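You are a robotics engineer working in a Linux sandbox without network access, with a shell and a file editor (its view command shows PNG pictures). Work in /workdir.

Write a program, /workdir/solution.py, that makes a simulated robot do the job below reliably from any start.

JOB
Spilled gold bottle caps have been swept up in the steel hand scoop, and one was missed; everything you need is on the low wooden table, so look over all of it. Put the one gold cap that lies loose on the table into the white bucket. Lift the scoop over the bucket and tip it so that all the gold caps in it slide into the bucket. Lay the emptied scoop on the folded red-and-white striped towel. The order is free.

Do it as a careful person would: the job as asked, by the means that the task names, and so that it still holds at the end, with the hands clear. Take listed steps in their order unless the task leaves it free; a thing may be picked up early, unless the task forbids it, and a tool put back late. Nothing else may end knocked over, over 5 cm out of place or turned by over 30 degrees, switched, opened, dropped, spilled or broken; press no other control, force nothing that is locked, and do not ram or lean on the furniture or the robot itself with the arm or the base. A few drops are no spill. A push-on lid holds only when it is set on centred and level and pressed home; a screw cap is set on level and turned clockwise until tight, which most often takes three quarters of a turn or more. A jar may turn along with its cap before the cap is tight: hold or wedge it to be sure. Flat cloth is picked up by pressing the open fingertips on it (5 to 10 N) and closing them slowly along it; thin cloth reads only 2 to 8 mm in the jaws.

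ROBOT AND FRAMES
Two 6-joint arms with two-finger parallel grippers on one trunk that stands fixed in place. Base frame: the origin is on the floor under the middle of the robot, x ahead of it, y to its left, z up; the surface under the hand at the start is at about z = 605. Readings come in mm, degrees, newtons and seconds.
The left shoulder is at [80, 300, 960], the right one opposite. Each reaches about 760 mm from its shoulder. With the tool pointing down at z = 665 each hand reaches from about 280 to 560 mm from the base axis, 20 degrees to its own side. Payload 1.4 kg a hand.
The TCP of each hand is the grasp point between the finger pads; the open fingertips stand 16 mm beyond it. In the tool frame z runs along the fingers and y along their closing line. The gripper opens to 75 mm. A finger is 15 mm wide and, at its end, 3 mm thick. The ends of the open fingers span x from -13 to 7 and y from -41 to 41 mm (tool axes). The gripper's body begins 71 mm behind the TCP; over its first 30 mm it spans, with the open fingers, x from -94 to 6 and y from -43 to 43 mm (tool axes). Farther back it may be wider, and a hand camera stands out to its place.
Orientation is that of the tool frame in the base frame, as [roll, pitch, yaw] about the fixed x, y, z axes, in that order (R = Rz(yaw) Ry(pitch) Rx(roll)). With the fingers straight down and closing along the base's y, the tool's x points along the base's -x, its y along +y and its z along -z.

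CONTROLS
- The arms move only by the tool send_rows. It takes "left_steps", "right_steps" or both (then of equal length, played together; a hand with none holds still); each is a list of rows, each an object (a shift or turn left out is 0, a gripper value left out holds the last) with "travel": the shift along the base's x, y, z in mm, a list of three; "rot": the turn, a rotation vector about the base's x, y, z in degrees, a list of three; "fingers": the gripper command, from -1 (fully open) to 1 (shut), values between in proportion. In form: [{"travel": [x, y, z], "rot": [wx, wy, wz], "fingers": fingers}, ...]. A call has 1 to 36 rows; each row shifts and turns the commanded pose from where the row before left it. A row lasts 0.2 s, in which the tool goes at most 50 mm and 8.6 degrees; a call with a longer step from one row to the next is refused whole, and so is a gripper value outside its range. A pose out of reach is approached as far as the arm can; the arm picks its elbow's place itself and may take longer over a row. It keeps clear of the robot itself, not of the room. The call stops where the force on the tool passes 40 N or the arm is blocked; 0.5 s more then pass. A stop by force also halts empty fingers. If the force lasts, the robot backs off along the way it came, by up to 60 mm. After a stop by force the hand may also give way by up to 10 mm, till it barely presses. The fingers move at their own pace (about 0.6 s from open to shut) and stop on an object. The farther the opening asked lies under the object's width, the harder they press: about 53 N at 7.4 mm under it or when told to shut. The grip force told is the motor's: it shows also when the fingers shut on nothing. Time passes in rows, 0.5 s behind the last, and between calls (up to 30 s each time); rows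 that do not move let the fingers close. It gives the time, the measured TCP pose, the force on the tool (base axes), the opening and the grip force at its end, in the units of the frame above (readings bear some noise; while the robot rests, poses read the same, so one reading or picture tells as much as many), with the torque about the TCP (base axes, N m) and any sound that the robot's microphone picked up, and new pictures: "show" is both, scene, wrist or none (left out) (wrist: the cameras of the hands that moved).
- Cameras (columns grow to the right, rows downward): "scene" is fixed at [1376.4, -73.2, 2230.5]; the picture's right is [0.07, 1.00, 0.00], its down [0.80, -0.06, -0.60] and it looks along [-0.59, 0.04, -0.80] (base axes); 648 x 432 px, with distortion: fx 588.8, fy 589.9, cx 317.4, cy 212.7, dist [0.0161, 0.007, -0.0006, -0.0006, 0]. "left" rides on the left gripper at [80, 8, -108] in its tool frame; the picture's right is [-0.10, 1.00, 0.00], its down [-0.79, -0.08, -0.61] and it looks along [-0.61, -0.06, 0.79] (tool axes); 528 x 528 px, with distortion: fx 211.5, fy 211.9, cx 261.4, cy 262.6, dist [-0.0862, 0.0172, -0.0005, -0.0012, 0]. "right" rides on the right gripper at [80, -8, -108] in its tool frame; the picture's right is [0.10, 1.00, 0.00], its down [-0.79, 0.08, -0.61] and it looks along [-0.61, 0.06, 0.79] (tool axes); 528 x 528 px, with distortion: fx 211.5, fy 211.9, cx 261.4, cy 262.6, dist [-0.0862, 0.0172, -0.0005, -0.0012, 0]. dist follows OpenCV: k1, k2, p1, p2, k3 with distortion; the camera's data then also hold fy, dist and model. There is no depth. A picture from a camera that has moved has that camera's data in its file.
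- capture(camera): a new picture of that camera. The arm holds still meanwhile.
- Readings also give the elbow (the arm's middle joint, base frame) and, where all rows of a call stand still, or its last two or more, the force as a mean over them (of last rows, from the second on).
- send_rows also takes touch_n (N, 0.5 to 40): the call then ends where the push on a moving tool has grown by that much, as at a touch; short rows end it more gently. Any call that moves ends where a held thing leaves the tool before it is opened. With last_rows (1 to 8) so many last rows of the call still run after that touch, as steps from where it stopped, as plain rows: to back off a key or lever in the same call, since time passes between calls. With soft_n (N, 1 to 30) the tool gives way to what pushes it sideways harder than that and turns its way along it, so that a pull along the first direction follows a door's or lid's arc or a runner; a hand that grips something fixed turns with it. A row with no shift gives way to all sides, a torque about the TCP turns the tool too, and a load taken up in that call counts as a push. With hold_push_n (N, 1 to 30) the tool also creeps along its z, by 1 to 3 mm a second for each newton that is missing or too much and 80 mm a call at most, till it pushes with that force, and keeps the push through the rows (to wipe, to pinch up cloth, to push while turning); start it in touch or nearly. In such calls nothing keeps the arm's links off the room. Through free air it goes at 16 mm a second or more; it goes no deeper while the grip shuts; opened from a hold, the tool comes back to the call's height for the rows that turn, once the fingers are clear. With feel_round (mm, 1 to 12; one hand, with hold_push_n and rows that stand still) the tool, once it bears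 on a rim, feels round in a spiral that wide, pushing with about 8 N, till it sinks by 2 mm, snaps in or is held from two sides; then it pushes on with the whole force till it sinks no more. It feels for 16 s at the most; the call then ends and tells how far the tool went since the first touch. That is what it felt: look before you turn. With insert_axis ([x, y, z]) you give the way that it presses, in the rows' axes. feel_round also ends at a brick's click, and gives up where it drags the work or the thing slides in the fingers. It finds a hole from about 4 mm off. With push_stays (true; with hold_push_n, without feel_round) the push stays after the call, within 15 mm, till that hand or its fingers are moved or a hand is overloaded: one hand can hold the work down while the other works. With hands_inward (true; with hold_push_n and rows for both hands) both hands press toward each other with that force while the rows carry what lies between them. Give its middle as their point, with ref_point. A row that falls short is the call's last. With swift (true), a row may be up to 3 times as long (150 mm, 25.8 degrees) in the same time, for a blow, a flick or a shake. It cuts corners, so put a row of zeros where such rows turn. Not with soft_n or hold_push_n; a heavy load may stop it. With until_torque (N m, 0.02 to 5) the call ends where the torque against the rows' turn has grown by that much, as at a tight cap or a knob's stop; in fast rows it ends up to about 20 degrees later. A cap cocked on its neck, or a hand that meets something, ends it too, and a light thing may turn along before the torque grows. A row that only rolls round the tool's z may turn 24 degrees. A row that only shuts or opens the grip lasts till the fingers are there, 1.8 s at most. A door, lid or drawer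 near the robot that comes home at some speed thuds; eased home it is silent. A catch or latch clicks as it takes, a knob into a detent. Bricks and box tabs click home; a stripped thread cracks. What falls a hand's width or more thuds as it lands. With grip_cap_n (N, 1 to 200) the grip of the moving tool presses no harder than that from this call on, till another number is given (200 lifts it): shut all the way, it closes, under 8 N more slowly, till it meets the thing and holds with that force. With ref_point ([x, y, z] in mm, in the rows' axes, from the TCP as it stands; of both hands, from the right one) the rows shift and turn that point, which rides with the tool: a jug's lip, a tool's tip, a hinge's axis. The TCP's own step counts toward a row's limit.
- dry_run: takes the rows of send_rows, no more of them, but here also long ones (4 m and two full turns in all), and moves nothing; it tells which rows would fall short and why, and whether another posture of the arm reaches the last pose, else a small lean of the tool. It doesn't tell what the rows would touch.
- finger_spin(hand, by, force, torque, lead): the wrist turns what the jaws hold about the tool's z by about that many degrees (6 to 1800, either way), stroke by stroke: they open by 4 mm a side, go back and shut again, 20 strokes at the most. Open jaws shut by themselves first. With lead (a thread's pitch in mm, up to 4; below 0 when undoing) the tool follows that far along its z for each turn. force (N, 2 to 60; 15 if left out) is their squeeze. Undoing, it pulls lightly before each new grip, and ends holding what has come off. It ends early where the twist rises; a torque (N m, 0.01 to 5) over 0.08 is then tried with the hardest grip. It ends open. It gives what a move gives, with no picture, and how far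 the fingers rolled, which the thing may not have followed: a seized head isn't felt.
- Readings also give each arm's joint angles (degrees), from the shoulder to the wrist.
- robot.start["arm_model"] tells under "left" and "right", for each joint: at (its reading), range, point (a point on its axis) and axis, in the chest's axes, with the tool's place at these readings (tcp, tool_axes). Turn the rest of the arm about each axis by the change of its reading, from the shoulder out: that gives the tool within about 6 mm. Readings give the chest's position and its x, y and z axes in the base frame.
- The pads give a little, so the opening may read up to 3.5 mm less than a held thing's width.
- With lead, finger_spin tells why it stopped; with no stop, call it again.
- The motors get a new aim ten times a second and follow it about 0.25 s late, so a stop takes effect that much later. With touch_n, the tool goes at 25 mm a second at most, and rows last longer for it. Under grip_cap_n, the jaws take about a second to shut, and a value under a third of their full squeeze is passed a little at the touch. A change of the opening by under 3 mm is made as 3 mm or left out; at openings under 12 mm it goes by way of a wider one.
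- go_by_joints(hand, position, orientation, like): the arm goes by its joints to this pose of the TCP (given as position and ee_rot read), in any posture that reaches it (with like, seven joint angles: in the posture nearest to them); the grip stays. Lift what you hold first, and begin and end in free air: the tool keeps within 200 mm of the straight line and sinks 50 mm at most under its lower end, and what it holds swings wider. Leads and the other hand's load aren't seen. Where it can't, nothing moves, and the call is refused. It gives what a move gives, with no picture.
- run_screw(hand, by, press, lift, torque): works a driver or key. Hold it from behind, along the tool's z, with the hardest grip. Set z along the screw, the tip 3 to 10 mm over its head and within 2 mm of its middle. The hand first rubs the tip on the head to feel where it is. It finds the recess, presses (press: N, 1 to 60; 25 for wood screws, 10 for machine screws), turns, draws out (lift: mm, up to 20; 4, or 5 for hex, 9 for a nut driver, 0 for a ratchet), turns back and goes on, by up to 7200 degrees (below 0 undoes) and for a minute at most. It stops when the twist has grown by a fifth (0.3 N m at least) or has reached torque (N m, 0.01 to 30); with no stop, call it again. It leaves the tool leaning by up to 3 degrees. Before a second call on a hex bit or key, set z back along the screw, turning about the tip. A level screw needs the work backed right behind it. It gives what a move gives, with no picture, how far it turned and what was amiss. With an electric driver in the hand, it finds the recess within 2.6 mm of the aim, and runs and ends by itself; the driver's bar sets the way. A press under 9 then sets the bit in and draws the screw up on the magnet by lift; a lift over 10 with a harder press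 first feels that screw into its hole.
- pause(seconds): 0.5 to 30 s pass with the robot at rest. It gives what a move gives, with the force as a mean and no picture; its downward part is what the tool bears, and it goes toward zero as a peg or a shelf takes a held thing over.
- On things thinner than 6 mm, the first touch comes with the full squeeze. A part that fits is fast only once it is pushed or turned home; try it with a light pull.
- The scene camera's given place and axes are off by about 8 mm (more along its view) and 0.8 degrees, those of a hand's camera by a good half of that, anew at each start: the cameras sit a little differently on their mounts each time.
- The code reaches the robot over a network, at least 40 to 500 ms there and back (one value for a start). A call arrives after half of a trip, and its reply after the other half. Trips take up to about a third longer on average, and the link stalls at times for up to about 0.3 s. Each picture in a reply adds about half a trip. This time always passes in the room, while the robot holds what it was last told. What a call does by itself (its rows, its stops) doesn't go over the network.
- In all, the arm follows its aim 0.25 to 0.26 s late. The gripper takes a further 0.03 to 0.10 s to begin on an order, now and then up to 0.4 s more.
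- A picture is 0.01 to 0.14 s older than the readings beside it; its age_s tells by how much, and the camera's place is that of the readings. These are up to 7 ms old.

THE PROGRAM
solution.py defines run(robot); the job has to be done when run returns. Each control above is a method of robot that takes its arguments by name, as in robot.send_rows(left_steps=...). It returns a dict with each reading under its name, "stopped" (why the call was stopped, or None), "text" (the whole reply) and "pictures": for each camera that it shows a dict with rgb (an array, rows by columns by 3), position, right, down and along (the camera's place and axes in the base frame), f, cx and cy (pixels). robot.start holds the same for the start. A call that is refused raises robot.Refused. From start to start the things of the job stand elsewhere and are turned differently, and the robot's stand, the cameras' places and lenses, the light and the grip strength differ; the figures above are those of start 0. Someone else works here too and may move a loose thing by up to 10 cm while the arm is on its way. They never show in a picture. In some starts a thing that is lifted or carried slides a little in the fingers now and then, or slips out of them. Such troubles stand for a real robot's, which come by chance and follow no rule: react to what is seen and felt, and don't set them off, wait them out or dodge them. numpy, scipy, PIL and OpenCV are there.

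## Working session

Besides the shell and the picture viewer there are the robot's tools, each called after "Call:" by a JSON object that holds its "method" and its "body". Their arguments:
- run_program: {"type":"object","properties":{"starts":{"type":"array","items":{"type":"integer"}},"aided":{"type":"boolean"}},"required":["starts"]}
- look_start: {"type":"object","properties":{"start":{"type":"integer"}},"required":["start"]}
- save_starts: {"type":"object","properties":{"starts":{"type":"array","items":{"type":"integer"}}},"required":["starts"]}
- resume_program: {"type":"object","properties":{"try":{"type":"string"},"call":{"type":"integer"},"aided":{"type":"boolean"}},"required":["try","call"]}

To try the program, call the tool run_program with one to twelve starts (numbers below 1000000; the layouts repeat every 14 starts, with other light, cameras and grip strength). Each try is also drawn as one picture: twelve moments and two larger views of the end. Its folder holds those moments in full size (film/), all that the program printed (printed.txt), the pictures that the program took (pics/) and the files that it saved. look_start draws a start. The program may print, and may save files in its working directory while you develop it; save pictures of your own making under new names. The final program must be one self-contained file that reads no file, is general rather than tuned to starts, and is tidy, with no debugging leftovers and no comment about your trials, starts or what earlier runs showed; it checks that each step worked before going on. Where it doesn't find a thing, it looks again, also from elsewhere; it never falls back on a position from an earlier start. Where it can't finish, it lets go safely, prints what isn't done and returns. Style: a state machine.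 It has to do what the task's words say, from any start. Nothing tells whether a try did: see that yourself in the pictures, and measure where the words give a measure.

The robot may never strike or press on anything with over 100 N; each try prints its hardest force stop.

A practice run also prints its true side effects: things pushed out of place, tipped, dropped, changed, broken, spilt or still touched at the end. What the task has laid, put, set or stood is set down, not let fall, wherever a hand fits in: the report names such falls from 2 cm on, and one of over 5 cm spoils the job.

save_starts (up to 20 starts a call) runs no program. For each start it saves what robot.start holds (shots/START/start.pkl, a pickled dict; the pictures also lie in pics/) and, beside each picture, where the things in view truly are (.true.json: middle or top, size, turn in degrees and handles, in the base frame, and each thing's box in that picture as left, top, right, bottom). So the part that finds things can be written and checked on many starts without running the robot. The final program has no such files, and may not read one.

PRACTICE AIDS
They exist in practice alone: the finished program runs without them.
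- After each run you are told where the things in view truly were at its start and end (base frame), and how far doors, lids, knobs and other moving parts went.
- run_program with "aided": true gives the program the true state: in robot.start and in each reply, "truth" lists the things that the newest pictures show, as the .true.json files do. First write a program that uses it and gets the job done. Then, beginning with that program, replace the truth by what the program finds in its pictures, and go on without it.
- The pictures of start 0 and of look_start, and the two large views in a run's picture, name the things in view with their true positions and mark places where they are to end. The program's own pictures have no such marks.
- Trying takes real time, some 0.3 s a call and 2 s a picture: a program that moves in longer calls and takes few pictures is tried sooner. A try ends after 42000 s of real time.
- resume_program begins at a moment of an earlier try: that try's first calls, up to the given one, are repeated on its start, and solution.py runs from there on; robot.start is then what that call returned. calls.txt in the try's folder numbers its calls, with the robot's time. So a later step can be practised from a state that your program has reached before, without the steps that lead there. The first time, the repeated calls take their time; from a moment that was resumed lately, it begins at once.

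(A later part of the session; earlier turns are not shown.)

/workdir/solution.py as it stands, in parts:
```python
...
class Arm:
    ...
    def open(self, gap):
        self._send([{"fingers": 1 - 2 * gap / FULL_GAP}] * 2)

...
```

```bash
cd /workdir && cat src/40_job.py
```

```text
# ---------------------------------------------------------------- the job

# Places to look from, for the left hand; the first is also where a hand waits.
STATIONS = np.array([(330, 330, 960, 0, 5, 0), (440, 60, 960, -32, 15, 0), (330, 130, 960, -32, -5, 0),
                     (500, 320, 950, 0, 22, 0), (470, 350, 940, -75, 0, 0)], float)
OWN_SIDE = 280.0
OPEN_GAP = 62.0
CAP_FORCE, FULL_FORCE = 20.0, 200.0
MOST_SETBACKS = 7


class State(Enum):
    SURVEY = auto()
    PICK_CAP = auto()
    PUT_CAP = auto()
    RETURN_CAP = auto()
    PICK_SCOOP = auto()
    POUR = auto()
    LAY_SCOOP = auto()
    RECOVER = auto()
    LET_GO = auto()
    FINISH = auto()
    DONE = auto()


def still_there(found, what):
    if found is None:
        raise Setback(f"the {what} is no longer there")
    return found


class Job:
    """The state machine: each state is the method of that name, and returns the next state."""

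    def __init__(self, robot):
        self.robot = robot
        self.arms = [Arm(robot, "right"), Arm(robot, "left")]
        self.bucket = self.watched_bucket = self.towel = self.cap = self.scoop = None
        self.picked_from = self.first_hold = self.hold = None
        self.cap_in_bucket = self.scoop_empty = self.scoop_laid = self.maybe_spilled = False
        self.failed_yaws = []
        self.part = "bucket"
        self.setbacks = {"bucket": 0, "cap": 0, "scoop": 0}

    def run(self):
        state = State.SURVEY
        while state is not State.DONE and sum(self.setbacks.values()) < 4 * MOST_SETBACKS:
            try:
                state = getattr(self, state.name.lower())()
            except (Setback, self.robot.Refused) as setback:
                print(f"{state.name}: {setback}")
                self.setbacks[self.part] += 1
                state = State.RECOVER
        self.report()

    # ------------------------------------------------------------ states

    def survey(self):
        """Looks over the table and chooses what to do next."""
        self.part = "bucket"
        if self.given_up():
            return State.FINISH
        if self.bucket is None:
            self.bucket = self.search(find_bucket, "bucket")
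        if not self.scoop_laid:
            stations = np.roll(STATIONS, -(self.setbacks["scoop"] // 2), axis=0)
            self.scoop = self.look_for(self.lying_scoop, self.arms[::-1], stations)

        self.part = "cap"
        if not self.given_up():
            everywhere = self.maybe_spilled or not self.cap_in_bucket
            self.cap = self.look_for(self.loose_cap, self.arms, STATIONS if everywhere else STATIONS[:1])
            if self.cap is not None:
                return State.PICK_CAP
            if not (self.cap_in_bucket or self.scoop_empty):
                self.measure_bucket(self.arm)
                self.cap_in_bucket = self.gold_in_bucket(self.arm)

        self.part = "scoop"
        if self.given_up() or (self.scoop_empty and self.scoop_laid):
            return State.FINISH
        if self.scoop is None:
            raise Setback("the scoop is not to be seen")
        return State.PICK_SCOOP

    def pick_cap(self):
        def plan():
            planner = self.planner(arm)
            shaft = planner.shaft(planner.cap_grasp(self.cap, self.failed_yaws))
            return self.checked(planner, shaft, "cap", least_room=-12)

        def correction(view):
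            view.hide(bucket_shape(self.bucket, -30))
            last, self.cap = self.cap, still_there(find_cap(view, self.cap.middle, 150), "cap")
            turned = self.cap.askew(view.pose[YAW]) - last.askew(view.pose[YAW])
            return np.r_[self.cap.middle - last.middle, turned, 0, 0]

        arm = self.arm = min(self.arms, key=self.effort_for_cap)
        self.post_watcher()
        self.measure_bucket(arm)
        arm.open(OPEN_GAP)
        self.grasp(plan, correction, slack=14, play=(9, 12, 14), force=CAP_FORCE, widths=(12, 38))
        spilled = self.cap_in_bucket and self.scoop is not None
        return State.RETURN_CAP if spilled and arm is self.nearer_arm(self.scoop.origin) else State.PUT_CAP

    def put_cap(self):
        """Sets the cap down on the bucket's floor."""
        def plan():
            planner = Planner(arm.side, self.bucket, arm.gap + 10)
            bottom = planner.floor_pose()
            if not planner.allows([bottom], least_room=-6):
                raise Setback("the hand does not get down into the bucket")
            return planner.shaft(bottom)

        def correction(view):
            shift = still_there(find_bucket(view), "bucket") - self.bucket
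            shift *= 0.5 if np.linalg.norm(shift) < 25 else 1
            self.bucket = self.bucket + shift
            return np.r_[shift, 0, 0, 0, 0]

        arm = self.arm
        arm.retreat()
        shaft = self.approach(plan, correction, levels=(9,))
        arm.move(shaft[:0:-1], speed=90)
        arm.lower(shaft, slack=3)
        if arm.pose[Z] > max(shaft[0, Z] + 10, FLOOR_Z + CAP_HEIGHT + 35):
            raise Setback("the hand is held up above the bucket's floor")
        self.release(arm.gap + 10)
        arm.retreat(speed=110)
        if not self.gold_in_bucket(arm):
            raise Setback("no cap shows in the bucket")
        self.cap_in_bucket = True
        return State.SURVEY

    def return_cap(self):
        """Sets a cap that has come out of the scoop back into it."""
        def plan():
            planner = Planner(arm.side, self.bucket, arm.gap + 10)
            cap = Cap(self.scoop.place(HOLLOW), bearing(self.scoop.axes[:, X]))
            return self.checked(planner, planner.shaft(planner.cap_grasp(cap)), "scoop")

        self.setbacks["cap"] += 1
        arm = self.arm
        arm.retreat()
        shaft = self.approach(plan, lambda view: self.follow_scoop(view, HOLLOW), levels=(7, 3))
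        arm.move(shaft[2:0:-1], speed=100)
        arm.lower(shaft, slack=0)
        self.release(arm.gap + 10)
        self.scoop_empty = self.scoop_laid = False
        arm.move(shaft[1:4], speed=100)
        if not shows_gold(self.look_over_scoop(), bowl_shape(self.scoop, 0)):
            raise Setback("no cap shows in the scoop")
        return State.SURVEY

    def pick_scoop(self):
        """Takes the scoop by its handle."""
        def plan():
            planner = self.planner(arm)
            return self.checked(planner, planner.shaft(planner.handle_grasp(self.scoop)), "scoop's handle")

        arm = self.arm = self.nearer_arm(self.scoop.origin)
        if self.towel is None:
            self.towel = self.search(self.bare_towel, "towel")
        self.post_watcher()
        self.measure_bucket(arm)
        arm.open(OPEN_GAP)
        self.measure_towel()
        self.scoop_laid = False
        self.grasp(plan, lambda view: self.follow_scoop(view, GRIP),
                   slack=0, play=(22, 10, 13), force=FULL_FORCE, widths=(11, 27))
        self.hold = self.first_hold = self.scoop.in_tool(arm.pose)
        self.hold.origin -= self.hold.place(GRIP) * [1, 1, 0.5]
        return self.next_for_scoop()

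    def pour(self):
        """Tips the scoop over the bucket, while the other hand's camera watches it run empty."""
        arm, watcher = self.arm, self.other(self.arm)
        arm.retreat(speed=100)
        self.look_past_scoop()
        for _ in range(3):
            planner = self.planner(arm)
            tipping = self.checked(planner, planner.pour(), "bucket's opening")
            self.travel(arm, tipping[0])
            self.look_past_scoop()
            if not self.follow_bucket() and self.lip_slid(planner) < 15:
                break
        arm.move(tipping[1:], speed=100)
        try:
            for _ in range(4):
                self.scoop_empty = not shows_gold(watcher.look(), bowl_shape(self.hold.in_base(arm.pose), 40))
                if self.scoop_empty:
                    return State.LAY_SCOOP
                arm.move([raised(tipping[-1], 25), tipping[-2], tipping[-1]] * 2, speed=180)
            raise Setback("a cap stays in the scoop")
        finally:
            if self.holding():
                self.look_past_scoop()
                arm.move(raised(tipping[::-1], self.lip_slid(planner)), speed=120)

    def lay_scoop(self):
        def plan():
            planner = self.planner(arm)
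            return self.checked(planner, planner.shaft(planner.lay(self.towel)), "towel")

        def correction(view):
            planner = self.planner(arm)
            shift = self.follow_towel(self.look_past_scoop(view))
            return shift if self.lip_slid(planner) < 15 else None

        arm = self.arm
        arm.retreat(speed=100)
        if self.towel is None:
            self.towel = self.search(self.bare_towel, "towel")
        shaft = self.approach(plan, correction, levels=(3, 1))
        arm.lower(shaft, slack=0)
        if arm.pose[Z] > shaft[0, Z] + 25:
            raise Setback("the scoop is held up above the towel")
        self.scoop = self.hold.in_base(arm.pose)
        self.release(50)
        arm.move(shaft[1:4], speed=100)
        self.check_laid()
        return State.SURVEY

    def recover(self):
        """Backs off after a setback, and goes on from what the hand still holds."""
        self.arm.retreat(speed=100)
        self.arm.rest()
        if not self.holding():
            if self.picked_from is not None:
                self.maybe_spilled |= self.hold is not None and not self.scoop_empty
                self.release(OPEN_GAP)
            self.bucket = None
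            return State.SURVEY
        if self.given_up():
            return State.LET_GO
        if self.hold is None:
            self.measure_bucket(self.arm)
            return State.PUT_CAP
        self.measure_bucket(self.other(self.arm))
        self.post_watcher()
        return self.next_for_scoop()

    def let_go(self):
        """Sets what the hand holds down where it was picked up."""
        arm, shaft = self.arm, self.picked_from
        self.travel(arm, shaft[-1])
        arm.way_out = shaft
        arm.move(shaft[:1:-1], speed=100)
        arm.lower(shaft, slack=0)
        self.release(OPEN_GAP)
        return State.SURVEY

    def finish(self):
        for arm in self.arms:
            self.travel(arm, self.station(arm, STATIONS[0]))
        return State.DONE

    def report(self):
        left = [words for done, words in ((self.cap_in_bucket and self.cap is None, "a loose cap is not in the bucket"),
                                          (self.scoop_empty, "the scoop is not emptied into the bucket"),
                                          (self.scoop_laid, "the scoop is not on the towel")) if not done]
        if left:
            print("Not done: " + "; ".join(left) + ".")
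        elif self.maybe_spilled:
            print("The job is done, except for any cap that rolled off the table when the scoop slipped.")
        else:
            print("The job is done.")

    # ------------------------------------------------------------ moving

    def given_up(self):
        return self.setbacks[self.part] >= MOST_SETBACKS

    def next_for_scoop(self):
        """Held the wrong way round for pouring, a full scoop is laid on the towel and taken anew."""
        return State.LAY_SCOOP if self.scoop_empty or self.first_hold.place(LIP)[X] < 0 else State.POUR

    def holding(self):
        return self.picked_from is not None and self.arm.gap > 8

    def other(self, arm):
        return self.arms[arm is self.arms[0]]

    def nearer_arm(self, place):
        return min(self.arms, key=lambda arm: apart(arm_base(arm.side), place))

    def planner(self, arm):
        return Planner(arm.side, self.bucket, arm.gap, self.hold if arm is self.arm else None)

    def effort_for_cap(self, arm):
        planner = Planner(arm.side, self.bucket, OPEN_GAP)
        return planner.cost(planner.cap_grasp(self.cap)[None])[0] + 0.2 * apart(arm_base(arm.side), self.cap.middle)

    @staticmethod
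    def checked(planner, poses, what, least_room=0.0):
        if not planner.allows(poses, least_room):
            raise Setback(f"the arm does not get at the {what}")
        return poses

    @staticmethod
    def station(arm, pose):
        return pose * [1, arm.side, 1, arm.side, 1, arm.side]

    def travel(self, arm, pose):
        """Rises and goes to a pose above all that stands near, after the other hand has made room."""
        other = self.other(arm)
        goals = [(arm, pose)]
        if len(other.way_out) or other.side * other.aim[Y] < OWN_SIDE:
            goals.insert(0, (other, self.station(other, STATIONS[0])))
        for mover, goal in goals:
            mover.retreat()
            if abs(goal - mover.aim).max() > 1:
                mover.move(self.planner(mover).route(mover.aim, goal), speed=160 if self.hold is None else 120)

    def approach(self, plan, correction, levels):
        """Comes down a planned shaft, looks at each of these levels of it, and follows what it sees.

        A small correction shifts the shaft; after a large one, or None, it is planned anew.
        """
        arm = self.arm
        for _ in range(5):
            shaft = plan()
            top = shaft[levels[0]]
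            across = [raised(arm.aim, top[Z] - arm.aim[Z]), top]
            if not (len(arm.way_out) and self.planner(arm).allows(trace([arm.aim, *across]), least_room=20)):
                self.travel(arm, shaft[-1])
                across = shaft[levels[0]:-1][::-1]
                if len(across) and self.follow_bucket():
                    continue
            arm.way_out = shaft
            arm.move(across)
            if self.follow_bucket():
                continue
            for level, lower in zip(levels, [*levels[1:], levels[-1]]):
                shift = correction(arm.look())
                if shift is None or np.linalg.norm(shift) > 20 or not self.planner(arm).allows(shaft[:level] + shift):
                    break
                shaft[:level + 1] += shift
                arm.move(shaft[lower:max(level, lower + 1)][::-1], speed=100)
            else:
                return shaft
        raise Setback("the hand's goal does not stay put")

    def grasp(self, plan, correction, slack, play, force, widths):
        """Brings the fingers round a thing, makes sure that it is between them, and closes them."""
        arm = self.arm
        shaft = self.approach(plan, correction, levels=(4, 1))
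        self.failed_yaws.append(shaft[0, YAW])
        arm.lower(shaft, slack)
        off = shaft[0] + correction(arm.look()) - arm.pose
        if (abs(off[:3] @ turn(arm.pose[YAW] * UP)) > play).any():
            raise Setback("the fingers are not round it")
        arm.grip(force)
        if not widths[0] < arm.gap < widths[1]:
            arm.open(OPEN_GAP)
            raise Setback("the fingers did not close on it")
        self.picked_from, self.failed_yaws = shaft, []

    def release(self, gap):
        self.picked_from = self.hold = None
        self.arm.open(gap)

    # ------------------------------------------------------------ looking

    def look_for(self, find, arms, stations=STATIONS):
        """Looks from one place after another, with the free hands, until something is found."""
        for station in stations:
            for arm in arms:
                if arm is not self.arm or self.hold is None:
                    self.travel(arm, self.station(arm, station))
                    found = find(arm.look())
                    if found is not None:
                        return found
        return None

    def search(self, find, what):
        found = self.look_for(find, [self.arm, self.other(self.arm)])
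        if found is None:
            raise Setback(f"the {what} is not to be seen")
        return found

    def lying_scoop(self, view):
        view.hide(bucket_shape(self.bucket, 20))
        return find_scoop(view)

    def bare_towel(self, view):
        view.hide(bucket_shape(self.bucket, 20))
        view.hide(bowl_shape(self.scoop, 3))
        return find_towel(view)

    def loose_cap(self, view):
        view.hide(bucket_shape(self.bucket, 0))
        if self.scoop is not None:
            view.hide(np.vstack([bowl_shape(self.scoop, 25), self.scoop.place(HANDLE_END + circle(30, -13))]))
        return find_cap(view, view.pose, 350)

    def gold_in_bucket(self, arm):
        return shows_gold(arm.look(), [*self.bucket, 0] + circle(FLOOR_RADIUS + 20, FLOOR_Z))

    def measure_bucket(self, arm):
        """Measures the bucket from close above, as this arm's own readings have it."""
        base = arm_base(arm.side)[:2]
        yaw = bearing(self.bucket - base)
        self.travel(arm, np.array([*base + min(apart(self.bucket, base) - 45, 500) * heading(yaw), 950, yaw, 18, 0]))
        self.bucket = still_there(find_bucket(arm.look()), "bucket")

    def measure_towel(self):
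        """Measures the towel from close above while the hand is empty, since the held scoop hides it."""
        def plan():
            planner = self.planner(self.arm)
            return planner.shaft(planner.cap_grasp(Cap(np.r_[self.towel[:2], TOWEL_Z + 125], 50 * self.arm.side)))

        def correction(view):
            view.hide(bowl_shape(self.scoop, 3))
            return self.follow_towel(view)

        self.approach(plan, correction, levels=(1,))
        self.arm.retreat()

    def post_watcher(self):
        """Has the free hand stand by with its camera on the bucket."""
        watcher = self.other(self.arm)
        place = np.array([370.0, watcher.side * max(300.0, watcher.side * self.bucket[Y] + 270)])
        wish = np.array([*place, 1050, bearing(self.bucket - place), 48, 0])
        play = np.array([60, 15, 20, 25, 5, 0])
        self.travel(watcher, self.planner(watcher).eased(wish, wish, wish - play, wish + play))
        self.watched_bucket = find_bucket(watcher.look())

    def follow_bucket(self):
        """Tells whether the free hand has seen the bucket move, and notes its new place."""
        seen = find_bucket(self.other(self.arm).look())
        if seen is None or self.watched_bucket is None or apart(seen, self.watched_bucket) < 15:
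            return False
        self.bucket, self.watched_bucket = self.bucket + seen - self.watched_bucket, seen
        if len(self.arm.way_out):
            self.arm.way_out = self.planner(self.arm).shaft(self.arm.aim)
        return True

    def look_past_scoop(self, view=None):
        """Notes how the scoop sits in the hand, and returns the view of the rest."""
        view = view or self.arm.look()
        self.hold = find_hold(view, self.first_hold) or self.hold
        view.hide(bowl_shape(self.hold.in_base(view.pose), 3))
        return view

    def lip_slid(self, planner):
        """How far the scoop's lip has moved in the hand since the planner was made."""
        return np.linalg.norm(self.hold.place(LIP) - planner.hold.place(LIP))

    def follow_towel(self, view):
        """Notes where the towel lies, and tells by how much that has changed."""
        last, self.towel = self.towel, find_towel(view, near=self.towel)
        return np.r_[(still_there(self.towel, "towel") - last)[:2], 0, 0, 0, 0]

    def follow_scoop(self, view, point):
        """Notes where the scoop lies, and tells by how much that point of it and its yaw have changed."""
        last, self.scoop = self.scoop, still_there(find_scoop(view, near=self.scoop), "scoop")
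        return np.r_[self.scoop.place(point) - last.place(point), turn_between(last.axes, self.scoop.axes)[Z], 0, 0]

    def look_over_scoop(self):
        """Looks at the whole of the scoop that lies under the hand."""
        arm, above = self.arm, self.arm.aim
        wish = np.r_[self.scoop.place(SOLE)[:2], above[Z], above[YAW], 0, above[BANK]]
        play = np.array([30, 30, 0, 0, 8, 8])
        arm.move([self.planner(arm).eased(wish, above, wish - play, wish + play)])
        view = arm.look()
        arm.move([above])
        self.scoop = find_scoop(view, near=self.scoop) or self.scoop
        return view

    def check_laid(self):
        view = self.look_over_scoop()
        self.scoop_empty &= not shows_gold(view, bowl_shape(self.scoop, 0))
        view.hide(bowl_shape(self.scoop, 3))
        self.towel = find_towel(view, near=self.towel)
        self.scoop_laid = self.towel is not None and apart(self.scoop.place(SOLE), self.towel) < 40
        if not (self.scoop_empty and self.scoop_laid):
            raise Setback("the scoop does not lie empty on the towel")


def run(robot):
    Job(robot).run()
```

```bash
cd /workdir && cat dev/build && cat dev/drills.py && cat dev/logger.py && cat dev/sum.py && dev/build dev/logger.py dev/drills.py && python -c "import ast;ast.parse(open('solution.py').read())" && ls runs | tail -15
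```

```text
#!/bin/bash
cd /workdir; cat src/*.py "$@" > solution.py && python -c "import solution" && wc -l solution.py; rm -rf __pycache__

_CAPS = np.array([[353.0, -267.0], [444.0, -321.0], [389.0, -207.0], [365.0, -329.0], [501.0, -229.0], [437.0, -258.0], [348.0, -255.0], [395.0, -201.0], [317.0, -263.0], [417.0, -272.0], [523.0, -227.0], [363.0, -215.0], [530.0, -283.0], [449.0, -345.0]])
def _once(name, act, after=False):
    f = getattr(Job, name)
    def g(job):
        setattr(Job, name, f); r = f(job) if after else None
        _note('>>> drill', name); act(job); return r or f(job)
    setattr(Job, name, g)
def _fumble(job):
    job.arm._send([{"fingers": 1.0}] * 3, grip_cap_n=1); job.arm.open(45); job.arm.grip(20); raise Setback("dropped")
def _drop(height, dx=0, dy=0, yaw=0, pitch=0):
    def act(job):
        a = job.arm; a.move([raised(a.aim, height), raised(a.aim, height) + [dx, dy, 0, yaw, pitch, 0]], 100); _fumble(job)
    return act
def _drop_over_towel(level):
    def act(job):
        a = job.arm; a.retreat(100); p = job.planner(a); s = p.shaft(p.lay(job.towel)); job.travel(a, s[-1]); a.way_out = s; a.move(s[level:][::-1]); _fumble(job)
    return act
def _turn_scoop(job):
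    a = job.arm; p = a.aim.copy(); q = p + [-60, 40, 3, 92, -p[4], 0]; a.move([raised(p, 50), raised(q, 50), q], 100); job.release(50); a.way_out = [raised(q, 150), raised(q, 305) - [30,0,0,0,0,0]]
    f = Planner.handle_grasp
    def g(s, scoop):
        if job.scoop is not None and apart(job.scoop.origin, job.towel) < 80: return f(s, scoop)
        return f(s, scoop.moved(np.array([0, 0, 0, 0, 0, 180.])))
    Planner.handle_grasp = g; raise Setback("turned")
def _cap_near(d):
    def act(job):
        a = job.arm; v = a.pose[:2] - job.bucket; t = np.r_[job.bucket + d * v / np.linalg.norm(v), 614]
        p = job.planner(a); s = p.shaft(p.cap_grasp(Cap(t))); job.travel(a, s[-1]); a.move(s[::-1], 100); a.way_out = s; job.release(42); raise Setback("moved cap")
    return act
def _drag_bucket(shift):
    def act(job):
        a = job.arm; u = np.array(shift) / np.linalg.norm(shift); p = np.r_[job.bucket + 85 * u, 935, bearing(u) + 90, 0, 0]
        p[YAW] = crossing(p[YAW], 0); pl = np.array([0, 0, 0, 10, 35, 25]); p = job.planner(a).eased(p + [*shift, 0, 0, 0, 0], p, p + [*shift, 0, 0, 0, 0] - pl, p + [*shift, 0, 0, 0, 0] + pl) - [*shift, 0, 0, 0, 0]
        a.grip(10); job.travel(a, p); q = raised(p, -85); r = q + [*(shift + 38 * u), 0, 0, 0, 0]; a.move([q, r, r - [*(15 * u), 0, 0, 0, 0], raised(r, 90) - [*(25 * u), 0, 0, 0, 0]], 60); a.open(62); raise Setback("moved bucket")
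    return act
def _prelude(log):
    c = min((t['centre'] for t in log.start['truth'] if t['name'] == 'spare screw cap'), key=lambda c: c[1])
    d = _DRILLS.get(int(apart(_CAPS, c).argmin()))
    if d: _once(*d)
def _cap_at(x, y):
    def act(job):
        a = job.arm; p = job.planner(a); s = p.shaft(p.cap_grasp(Cap(np.array([x, y, 614.])))); job.travel(a, s[-1]); a.move(s[::-1], 100); a.way_out = s; job.release(42); raise Setback("moved cap")
    return act
_DRILLS = {0: ('pour', _drop(70, pitch=35)), 1: ('pour', _drop(110)), 2: ('pour', _drop_over_towel(2)), 3: ('put_cap', _cap_near(135)),
           4: ('pour', _drop(50, yaw=60, dy=30, pitch=25)), 5: ('pour', _turn_scoop), 6: ('put_cap', _cap_at(353, -105)), 7: ('pour', _drop(60, pitch=40)),
           8: ('put_cap', _drop(120)), 9: ('pour', _drop(70, pitch=35)), 10: ('pour', _drop(80, pitch=35, yaw=25)), 11: ('pour', _drop_over_towel(3))}


import pickle as _pickle, time as _time, builtins as _b, traceback as _tb
np.set_printoptions(precision=1, suppress=True, linewidth=220)
_lines = []
def _note(*a): _lines.append(' '.join(str(x) for x in a))
def print(*a): _note('>>>', *a); _b.print(*a)
class _Log:
    def __init__(s, robot):
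        s.r = robot; s.start = robot.start; s.Refused = robot.Refused; s.items = []; s.last = robot.start; s.n = 0; s.seen = {}; s.np = 0
        s.keep(robot.start); s.truth(robot.start)
    def keep(s, o):
        import sys
        f = sys._getframe(2); names = []
        while f and len(names) < 9:
            n = f.f_code.co_name; f = f.f_back
            if n == 'run': break
            if not n.startswith(('_', '<')) and n not in ('move', 'move_over', 'look'): names.append(n)
        e = {k: v for k, v in s.last.items() if k not in ('pictures', 'text')}
        e['truth'] = o.get('truth'); e['tag'] = '>'.join(names[::-1]); e['n'] = s.n
        e['pictures'] = {c: {**p, 'rgb': cv2.imencode('.png', np.array(p['rgb']))[1]} for c, p in o.get('pictures', {}).items()}
        s.np += len(e['pictures']); s.items.append(e); return e['tag']
    def truth(s, o):
        if o.get('truth'):
            tr = o['truth']; caps = [t['centre'] for t in tr if t['name'] == 'spare screw cap']
            now = {t['name'].split()[-1]: (t['centre'], t['yaw'], t['tilt']) for t in tr if t['name'] in ('bucket', 'flour scoop', 'folded tea towel')}
            now['caps'] = caps
            ch = {k: v for k, v in now.items() if s.seen.get(k) != v}; s.seen.update(now)
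            if ch: _note('      truth', ch)
    def send_rows(s, **k):
        o = s.r.send_rows(**k); s.last = o; s.n += 1; tag = s.keep(o)
        h = 'left' if 'left_steps' in k else 'right'
        p = np.r_[o[h + '_position'], tool_angles(Rotation.from_euler('xyz', o[h + '_ee_rot'], degrees=True).as_matrix())]
        _note(f"#{s.n} t{o['time']} {h[0]} {tag} n{len(k[h+'_steps'])} {p} F{o[h+'_contact_force']} g{o[h+'_finger_gap']}/{o[h+'_grasp_force']}",
              ('STOP ' + o['stopped'][8:75]) if o['stopped'] else '', [l for l in o['text'].split('\n') if 'reach' in l or 'heard' in l or 'clear of' in l] or '')
        return o
    def pause(s, **k):
        o = s.r.pause(**k); s.last = o; s.n += 1; _note(f"#{s.n} pause", s.keep(o)); return o
    def capture(s, **k):
        o = s.r.capture(**k); s.n += 1; tag = s.keep(o); _note(f"#{s.n} capture {k['camera']} pic{s.np-1} {tag}"); s.truth(o); return o
def _watch(name):
    f = globals()[name]
    def _g(*a, **k):
        r = f(*a, **k)
        _note('     ', name, (r.origin, Rotation.from_matrix(r.axes if name != 'find_hold' else a[1].axes.T @ r.axes).as_euler('ZYX', degrees=True)) if isinstance(r, Frame) else r); return r
    globals()[name] = _g
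for _n in 'find_bucket find_cap find_scoop find_hold find_towel shows_gold mount_error'.split(): _watch(_n)
def _prelude(log): pass
_run = run
def run(robot):
    log = _Log(robot)
    try: _prelude(log); _run(log)
    except Exception: print(_tb.format_exc()[-900:])
    finally:
        _pickle.dump(log.items, open('log.pkl', 'wb')); open('trace.txt', 'w').write('\n'.join(_lines) + '\n')
"""one line per run: final truth and notable events"""
import sys,glob,re; sys.path.insert(0,'/workdir/dev')
from data import *
for d in sorted(sum([glob.glob('/workdir/runs/'+a+'*') for a in sys.argv[1:]],[]),key=lambda d:(d.split('/')[-1][:3],int(re.search(r'start(\d+)',d)[1]))):
    try: L=pickle.load(open(d+'/log.pkl','rb'))
    except Exception: print(d,'no log'); continue
    T0={};T={}
    for e in L:
        for t in e.get('truth') or []: T0.setdefault(t['name'],t); T[t['name']]=t
    s=int(re.search(r'start(\d+)',d)[1]); o=f"{d.split('/')[-1]} L{s%14} t{L[-1]['time']:.0f} n{L[-1]['n']}"
    if T:
        c=lambda T,n:np.array(T[n]['centre'])
        o+=f" bucket{(c(T,'bucket')-c(T0,'bucket'))[:2]} towel{(c(T,'folded tea towel')-c(T0,'folded tea towel'))[:2]} scoop-towel{c(T,'flour scoop')-c(T,'folded tea towel')} tilt{T['flour scoop']['tilt']}"
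        cs=[[t['centre'] for t in e['truth'] if t['name']=='spare screw cap'] for e in L if e.get('truth')]; cs=[k for k in cs if len(k)==3][-1]
        o+=f" in{sum(np.linalg.norm((np.array(k)-c(T,'bucket'))[:2])<105 and 610<k[2]<660 for k in cs)}"
    tr=open(d+'/trace.txt').read()
    m=re.search(r'put_cap>release>open n2 \[\s*\S+\s+\S+\s+(\S+)',tr)
    o+=f" rel{m[1] if m else '-'} short{tr.count('out of reach')} "+' | '.join(l[4:70] for l in tr.split('\n') if l.startswith('>>>') and 'is done' not in l)
    print(o)
1426 solution.py
019_start96
019_start97
019_start99
020_start110
020_start111
020_start124
020_start84
020_start85
020_start86
020_start88
020_start89
020_start90
020_start92
020_start93
020_start94
```

Call:
{"method": "run_program", "body": {"starts": [85,89,103,113,98,108], "aided": true}}

```text
start 85: the program ran to its end; ended at 348 s after 206 calls; force stops 0; side effects: none; picture: runs/021_start85/film.png
truly, at the start (base frame, mm): spare screw cap middle [444.0, -321.0, 613.0], turned -10.0 degrees; bucket middle [500.0, -100.0, 737.0], turned -90.0 degrees; flour scoop middle [450.0, 210.0, 626.0], turned 0.0 degrees; spare screw cap middle [450.0, 208.0, 622.0], turned -90.0 degrees; spare screw cap middle [414.0, 209.0, 621.0], turned -90.0 degrees; folded tea towel middle [340.0, 70.0, 613.0], turned -90.0 degrees; bucket handle middle [367.0, -100.0, 843.0], turned to 93.0 degrees (shut 93.0, open -93.0)
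truly, at the end (base frame, mm): bucket middle [498.0, -97.0, 737.0], turned -88.0 degrees; flour scoop middle [350.0, 73.0, 642.0], turned 72.0 degrees; folded tea towel middle [341.0, 69.0, 613.0], turned -90.0 degrees; bucket handle middle [365.0, -101.0, 843.0], turned to 93.0 degrees (shut 93.0, open -93.0)
truly, parts that move: bucket handle turns from 93 (shut) to -93 (open) degrees: 93 at the start, 93 to 93 on the way, 93 at the end
POUR: dropped
The job is done, except for any cap that rolled off the table when the scoop slipped.

start 89: the program ran to its end; ended at 440 s after 250 calls; force stops 0; side effects: none; picture: runs/021_start89/film.png
truly, at the start (base frame, mm): spare screw cap middle [437.0, -258.0, 613.0], turned 36.0 degrees; bucket middle [550.0, -50.0, 737.0], turned -90.0 degrees; flour scoop middle [500.0, 260.0, 626.0], turned 0.0 degrees; spare screw cap middle [500.0, 258.0, 622.0], turned -90.0 degrees; spare screw cap middle [464.0, 259.0, 621.0], turned -90.0 degrees; folded tea towel middle [390.0, 120.0, 613.0], turned -90.0 degrees; bucket handle middle [417.0, -50.0, 843.0], turned to 93.0 degrees (shut 93.0, open -93.0)
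truly, at the end (base frame, mm): bucket middle [549.0, -50.0, 737.0], turned -90.0 degrees; flour scoop middle [401.0, 120.0, 642.0], turned 53.0 degrees; folded tea towel middle [390.0, 120.0, 613.0], turned -90.0 degrees; bucket handle middle [416.0, -50.0, 843.0], turned to 93.0 degrees (shut 93.0, open -93.0)
truly, parts that move: bucket handle turns from 93 (shut) to -93 (open) degrees: 93 at the start, 93 to 93 on the way, 93 at the end
POUR: turned
LAY_SCOOP: the hand's goal does not stay put
LAY_SCOOP: the scoop does not lie empty on the towel
PICK_SCOOP: the bucket is no longer there
The job is done.

start 103: the program ran to its end; ended at 418 s after 268 calls; force stops 0; side effects: none; picture: runs/021_start103/film.png
truly, at the start (base frame, mm): spare screw cap middle [437.0, -258.0, 613.0], turned 36.0 degrees; bucket middle [550.0, -50.0, 737.0], turned -90.0 degrees; flour scoop middle [500.0, 260.0, 626.0], turned 0.0 degrees; spare screw cap middle [500.0, 258.0, 622.0], turned -90.0 degrees; spare screw cap middle [464.0, 259.0, 621.0], turned -90.0 degrees; folded tea towel middle [390.0, 120.0, 613.0], turned -90.0 degrees; bucket handle middle [417.0, -50.0, 843.0], turned to 93.0 degrees (shut 93.0, open -93.0)
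truly, at the end (base frame, mm): bucket middle [549.0, -50.0, 737.0], turned -90.0 degrees; flour scoop middle [404.0, 120.0, 642.0], turned 45.0 degrees; spare screw cap middle [499.0, -72.0, 617.0], turned 142.0 degrees; spare screw cap middle [547.0, -133.0, 617.0], turned 58.0 degrees; folded tea towel middle [389.0, 120.0, 613.0], turned -90.0 degrees; bucket handle middle [417.0, -50.0, 843.0], turned to 93.0 degrees (shut 93.0, open -93.0)
truly, parts that move: bucket handle turns from 93 (shut) to -93 (open) degrees: 93 at the start, 93 to 93 on the way, 93 at the end
POUR: turned
LAY_SCOOP: the hand's goal does not stay put
LAY_SCOOP: the hand's goal does not stay put
LAY_SCOOP: the scoop does not lie empty on the towel
The job is done.

start 113: the program ran to its end; ended at 583 s after 345 calls; force stops 0; side effects: none; picture: runs/021_start113/film.png
truly, at the start (base frame, mm): spare screw cap middle [444.0, -321.0, 613.0], turned -10.0 degrees; bucket middle [500.0, -100.0, 737.0], turned -90.0 degrees; flour scoop middle [450.0, 210.0, 626.0], turned 0.0 degrees; spare screw cap middle [450.0, 208.0, 622.0], turned -90.0 degrees; spare screw cap middle [414.0, 209.0, 621.0], turned -90.0 degrees; folded tea towel middle [340.0, 70.0, 613.0], turned -90.0 degrees; bucket handle middle [367.0, -100.0, 843.0], turned to 93.0 degrees (shut 93.0, open -93.0)
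truly, at the end (base frame, mm): bucket middle [495.0, -99.0, 737.0], turned -88.0 degrees; flour scoop middle [354.0, 55.0, 643.0], turned 47.0 degrees; folded tea towel middle [340.0, 70.0, 613.0], turned -90.0 degrees; bucket handle middle [363.0, -102.0, 843.0], turned to 93.0 degrees (shut 93.0, open -93.0)
truly, parts that move: bucket handle turns from 93 (shut) to -93 (open) degrees: 93 at the start, 93 to 93 on the way, 93 at the end
POUR: dropped
The job is done, except for any cap that rolled off the table when the scoop slipped.

start 98: the program ran to its end; ended at 343 s after 206 calls; force stops 0; side effects: none; picture: runs/021_start98/film.png
truly, at the start (base frame, mm): spare screw cap middle [353.0, -267.0, 613.0], turned -49.0 degrees; bucket middle [550.0, -50.0, 737.0], turned -90.0 degrees; flour scoop middle [500.0, 260.0, 626.0], turned 0.0 degrees; spare screw cap middle [500.0, 258.0, 622.0], turned -90.0 degrees; spare screw cap middle [464.0, 259.0, 621.0], turned -90.0 degrees; folded tea towel middle [390.0, 120.0, 613.0], turned -90.0 degrees; bucket handle middle [417.0, -50.0, 843.0], turned to 93.0 degrees (shut 93.0, open -93.0)
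truly, at the end (base frame, mm): bucket middle [550.0, -50.0, 737.0], turned -90.0 degrees; flour scoop middle [369.0, 118.0, 642.0], turned -115.0 degrees; folded tea towel middle [390.0, 120.0, 613.0], turned -90.0 degrees; bucket handle middle [417.0, -50.0, 843.0], turned to 93.0 degrees (shut 93.0, open -93.0)
truly, parts that move: bucket handle turns from 93 (shut) to -93 (open) degrees: 93 at the start, 93 to 93 on the way, 93 at the end
POUR: dropped
The job is done, except for any cap that rolled off the table when the scoop slipped.

start 108: the program ran to its end; ended at 359 s after 209 calls; force stops 0; side effects: none; picture: runs/021_start108/film.png
truly, at the start (base frame, mm): spare screw cap middle [523.0, -227.0, 613.0], turned -90.0 degrees; bucket middle [600.0, -50.0, 737.0], turned -90.0 degrees; flour scoop middle [550.0, 260.0, 626.0], turned 0.0 degrees; spare screw cap middle [550.0, 258.0, 622.0], turned -90.0 degrees; spare screw cap middle [514.0, 259.0, 621.0], turned -90.0 degrees; folded tea towel middle [440.0, 120.0, 613.0], turned -90.0 degrees; bucket handle middle [467.0, -50.0, 843.0], turned to 93.0 degrees (shut 93.0, open -93.0)
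truly, at the end (base frame, mm): bucket middle [600.0, -51.0, 737.0], turned -90.0 degrees; flour scoop middle [441.0, 120.0, 643.0], turned 51.0 degrees; spare screw cap middle [534.0, -47.0, 617.0], turned 95.0 degrees; spare screw cap middle [573.0, -73.0, 617.0], turned -151.0 degrees; folded tea towel middle [442.0, 109.0, 613.0], turned -93.0 degrees; bucket handle middle [467.0, -51.0, 843.0], turned to 93.0 degrees (shut 93.0, open -93.0)
truly, parts that move: bucket handle turns from 93 (shut) to -93 (open) degrees: 93 at the start, 93 to 93 on the way, 93 at the end
POUR: dropped
The job is done, except for any cap that rolled off the table when the scoop slipped.
```

```bash
cd /workdir && python dev/sum.py 021 && W=230 dev/ctx 021_start103 "does not stay put" 45 2 1
```

```text
021_start85 L1 t348 n206 bucket[-2.  3.] towel[ 1. -1.] scoop-towel[ 9.  4. 29.] tilt1 in3 rel626.2 short0 drill pour | POUR: dropped
021_start89 L5 t439 n250 bucket[-1.  0.] towel[0. 0.] scoop-towel[11.  0. 29.] tilt2 in3 rel625.2 short0 drill pour | POUR: turned | LAY_SCOOP: the hand's goal does not stay put | LAY_SCOOP: the scoop does not lie empty on the towel | PICK_SCOOP: the bucket is no longer there
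021_start98 L0 t343 n206 bucket[0. 0.] towel[0. 0.] scoop-towel[-21.  -2.  29.] tilt1 in3 rel629. short0 drill pour | POUR: dropped
021_start103 L5 t417 n268 bucket[-1.  0.] towel[-1.  0.] scoop-towel[15.  0. 29.] tilt1 in3 rel628.9 short0 drill pour | POUR: turned | LAY_SCOOP: the hand's goal does not stay put | LAY_SCOOP: the hand's goal does not stay put | LAY_SCOOP: the scoop does not lie empty on the towel
021_start108 L10 t359 n209 bucket[ 0. -1.] towel[  2. -11.] scoop-towel[-1. 11. 30.] tilt21 in3 rel659. short0 drill pour | POUR: dropped
021_start113 L1 t582 n345 bucket[-5.  1.] towel[0. 0.] scoop-towel[ 14. -15.  30.] tilt22 in3 rel625.8 short0 drill pour | POUR: dropped
#125 t194.6 l ps>grasp>grip n3 [504.2 277.5 633 -85.9 5 0.2] F[-1.9 0.3 2.4] g19.4/54.6 
#126 t198.8 l lay_scoop>retreat n18 [505.7 285.3 925.1 -85.9 4.7 -1 ] F[-9.2 0.6 -4.2] g19.4/53.7 
#127 t202.1 l lay_scoop>approach>travel n12 [ 450.7 171.2 925.8 -133 5 11 ] F[4.3 -0.6 -0.8] g19.4/53.7 
 truth {scoop: ([413 132 894] 44 33) towel: ([389 120 613] -90 0) caps: [[568 -69 617] [410 136 888] [349 72 860]]}
 bucket [544.6 -48.4]
#129 t204.8 l lay_scoop>approach n8 [ 453.6 169.7 746.5 -133.5 4.3 12.3] F[-1.5 0.5 1.4] g19.4/53.7 
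 truth {scoop: ([416 131 714] 44 34) caps: [[568 -69 617] [414 134 708] [353 71 678]]}
 bucket [544.7 -48.6]
#131 left pic50 lay_scoop>approach
 truth {caps: [[568 -69 617] [413 134 708] [353 71 678]]}
 hold (([-52.2 11.3 32.1]) [ 10.1 -31.6 -3.1]))
 towel [399 99 3]
#132 t208.9 l lay_scoop>approach n8 [ 426.3 193.6 737 -116.3 35.2 3.5] F[-1.9 0 -0.5] g19.4/54 
 truth {scoop: ([397 138 739] 58 27) caps: [[568 -69 617] [386 132 736] [346 60 751]]}
 bucket [544.1 -48.7]
#134 left pic52 lay_scoop>approach
 truth {caps: [[568 -69 617] [386 132 735] [346 59 751]]}
 hold (([-41.8 7.8 36.7]) [ 7.5 -35.2 -10.1]))
 towel [396 111 3]
#135 t212.2 l lay_scoop>approach n4 [ 421.8 199.3 741.1 -114.2 39.8 -4 ] F[-6.1 -1.2 1] g19.4/53.8 
 truth {scoop: ([395 142 749] 62 23) caps: [[568 -69 617] [385 135 747] [351 62 768]]}
 bucket [543.8 -48.7]
#137 left pic54 lay_scoop>approach
 truth {caps: [[568 -69 617] [385 135 747] [351 61 768]]}
 hold (([-53.6 9.8 36.8]) [ 9.9 -31.5 -2 ]))
 towel [396 114 3]
#138 t215.4 l lay_scoop>approach n4 [ 416.6 210.2 732.5 -113.1 36.4 3.2] F[6 1 -5.6] g19.4/54.1 
 truth {scoop: ([389 152 734] 61 26) caps: [[568 -69 617] [379 145 730] [343 71 745]]}
 bucket [544.1 -48.5]
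#140 left pic56 lay_scoop>approach
 truth {scoop: ([388 152 733] 61 26)}
 hold (([-52.5 9.9 35.1]) [ 9.6 -32.1 -2.8]))
 towel [396 111 3]
#141 t218.6 l lay_scoop>approach n6 [ 419 209 675.1 -112.9 36 4.2] F[-3.7 -0.7 2.9] g19.4/54.2 
#142 left pic57 lay_scoop>approach
 truth {scoop: ([393 152 676] 61 26) caps: [[568 -69 617] [383 145 672] [347 70 685]]}
 hold (([-48.4 13.1 32 ]) [ 13 -26.5 -10.6]))
 towel [396 111 3]
#143 t221.5 l lay_scoop>approach n6 [ 422.9 202.2 741 -117.9 33 -3.1] F[-4.9 1.2 -1.5] g19.4/53.8 
 truth {scoop: ([392 149 736] 57 17) caps: [[568 -69 617] [381 144 732] [339 72 736]]}
 bucket [544 -48.8]
#145 left pic59 lay_scoop>approach
 truth {scoop: ([392 149 735] 57 17) caps: [[568 -69 617] [381 144 731] [339 72 735]]}
 hold (([-38.5 7.6 37.6]) [ 8.4 -34.4 -14.3]))
 towel [396 111 3]
>>> LAY_SCOOP: the hands goal does not stay put
#146 t225.8 l recover>retreat n12 [ 404.7 201.9 923.8 -112.4 32.4 -4.5] F[2.2 -0.3 -2.5] g19.4/54.6 
#147 pause recover>rest
```

```bash
cd /workdir && dev/build dev/logger.py
```

```text
1379 solution.py
```

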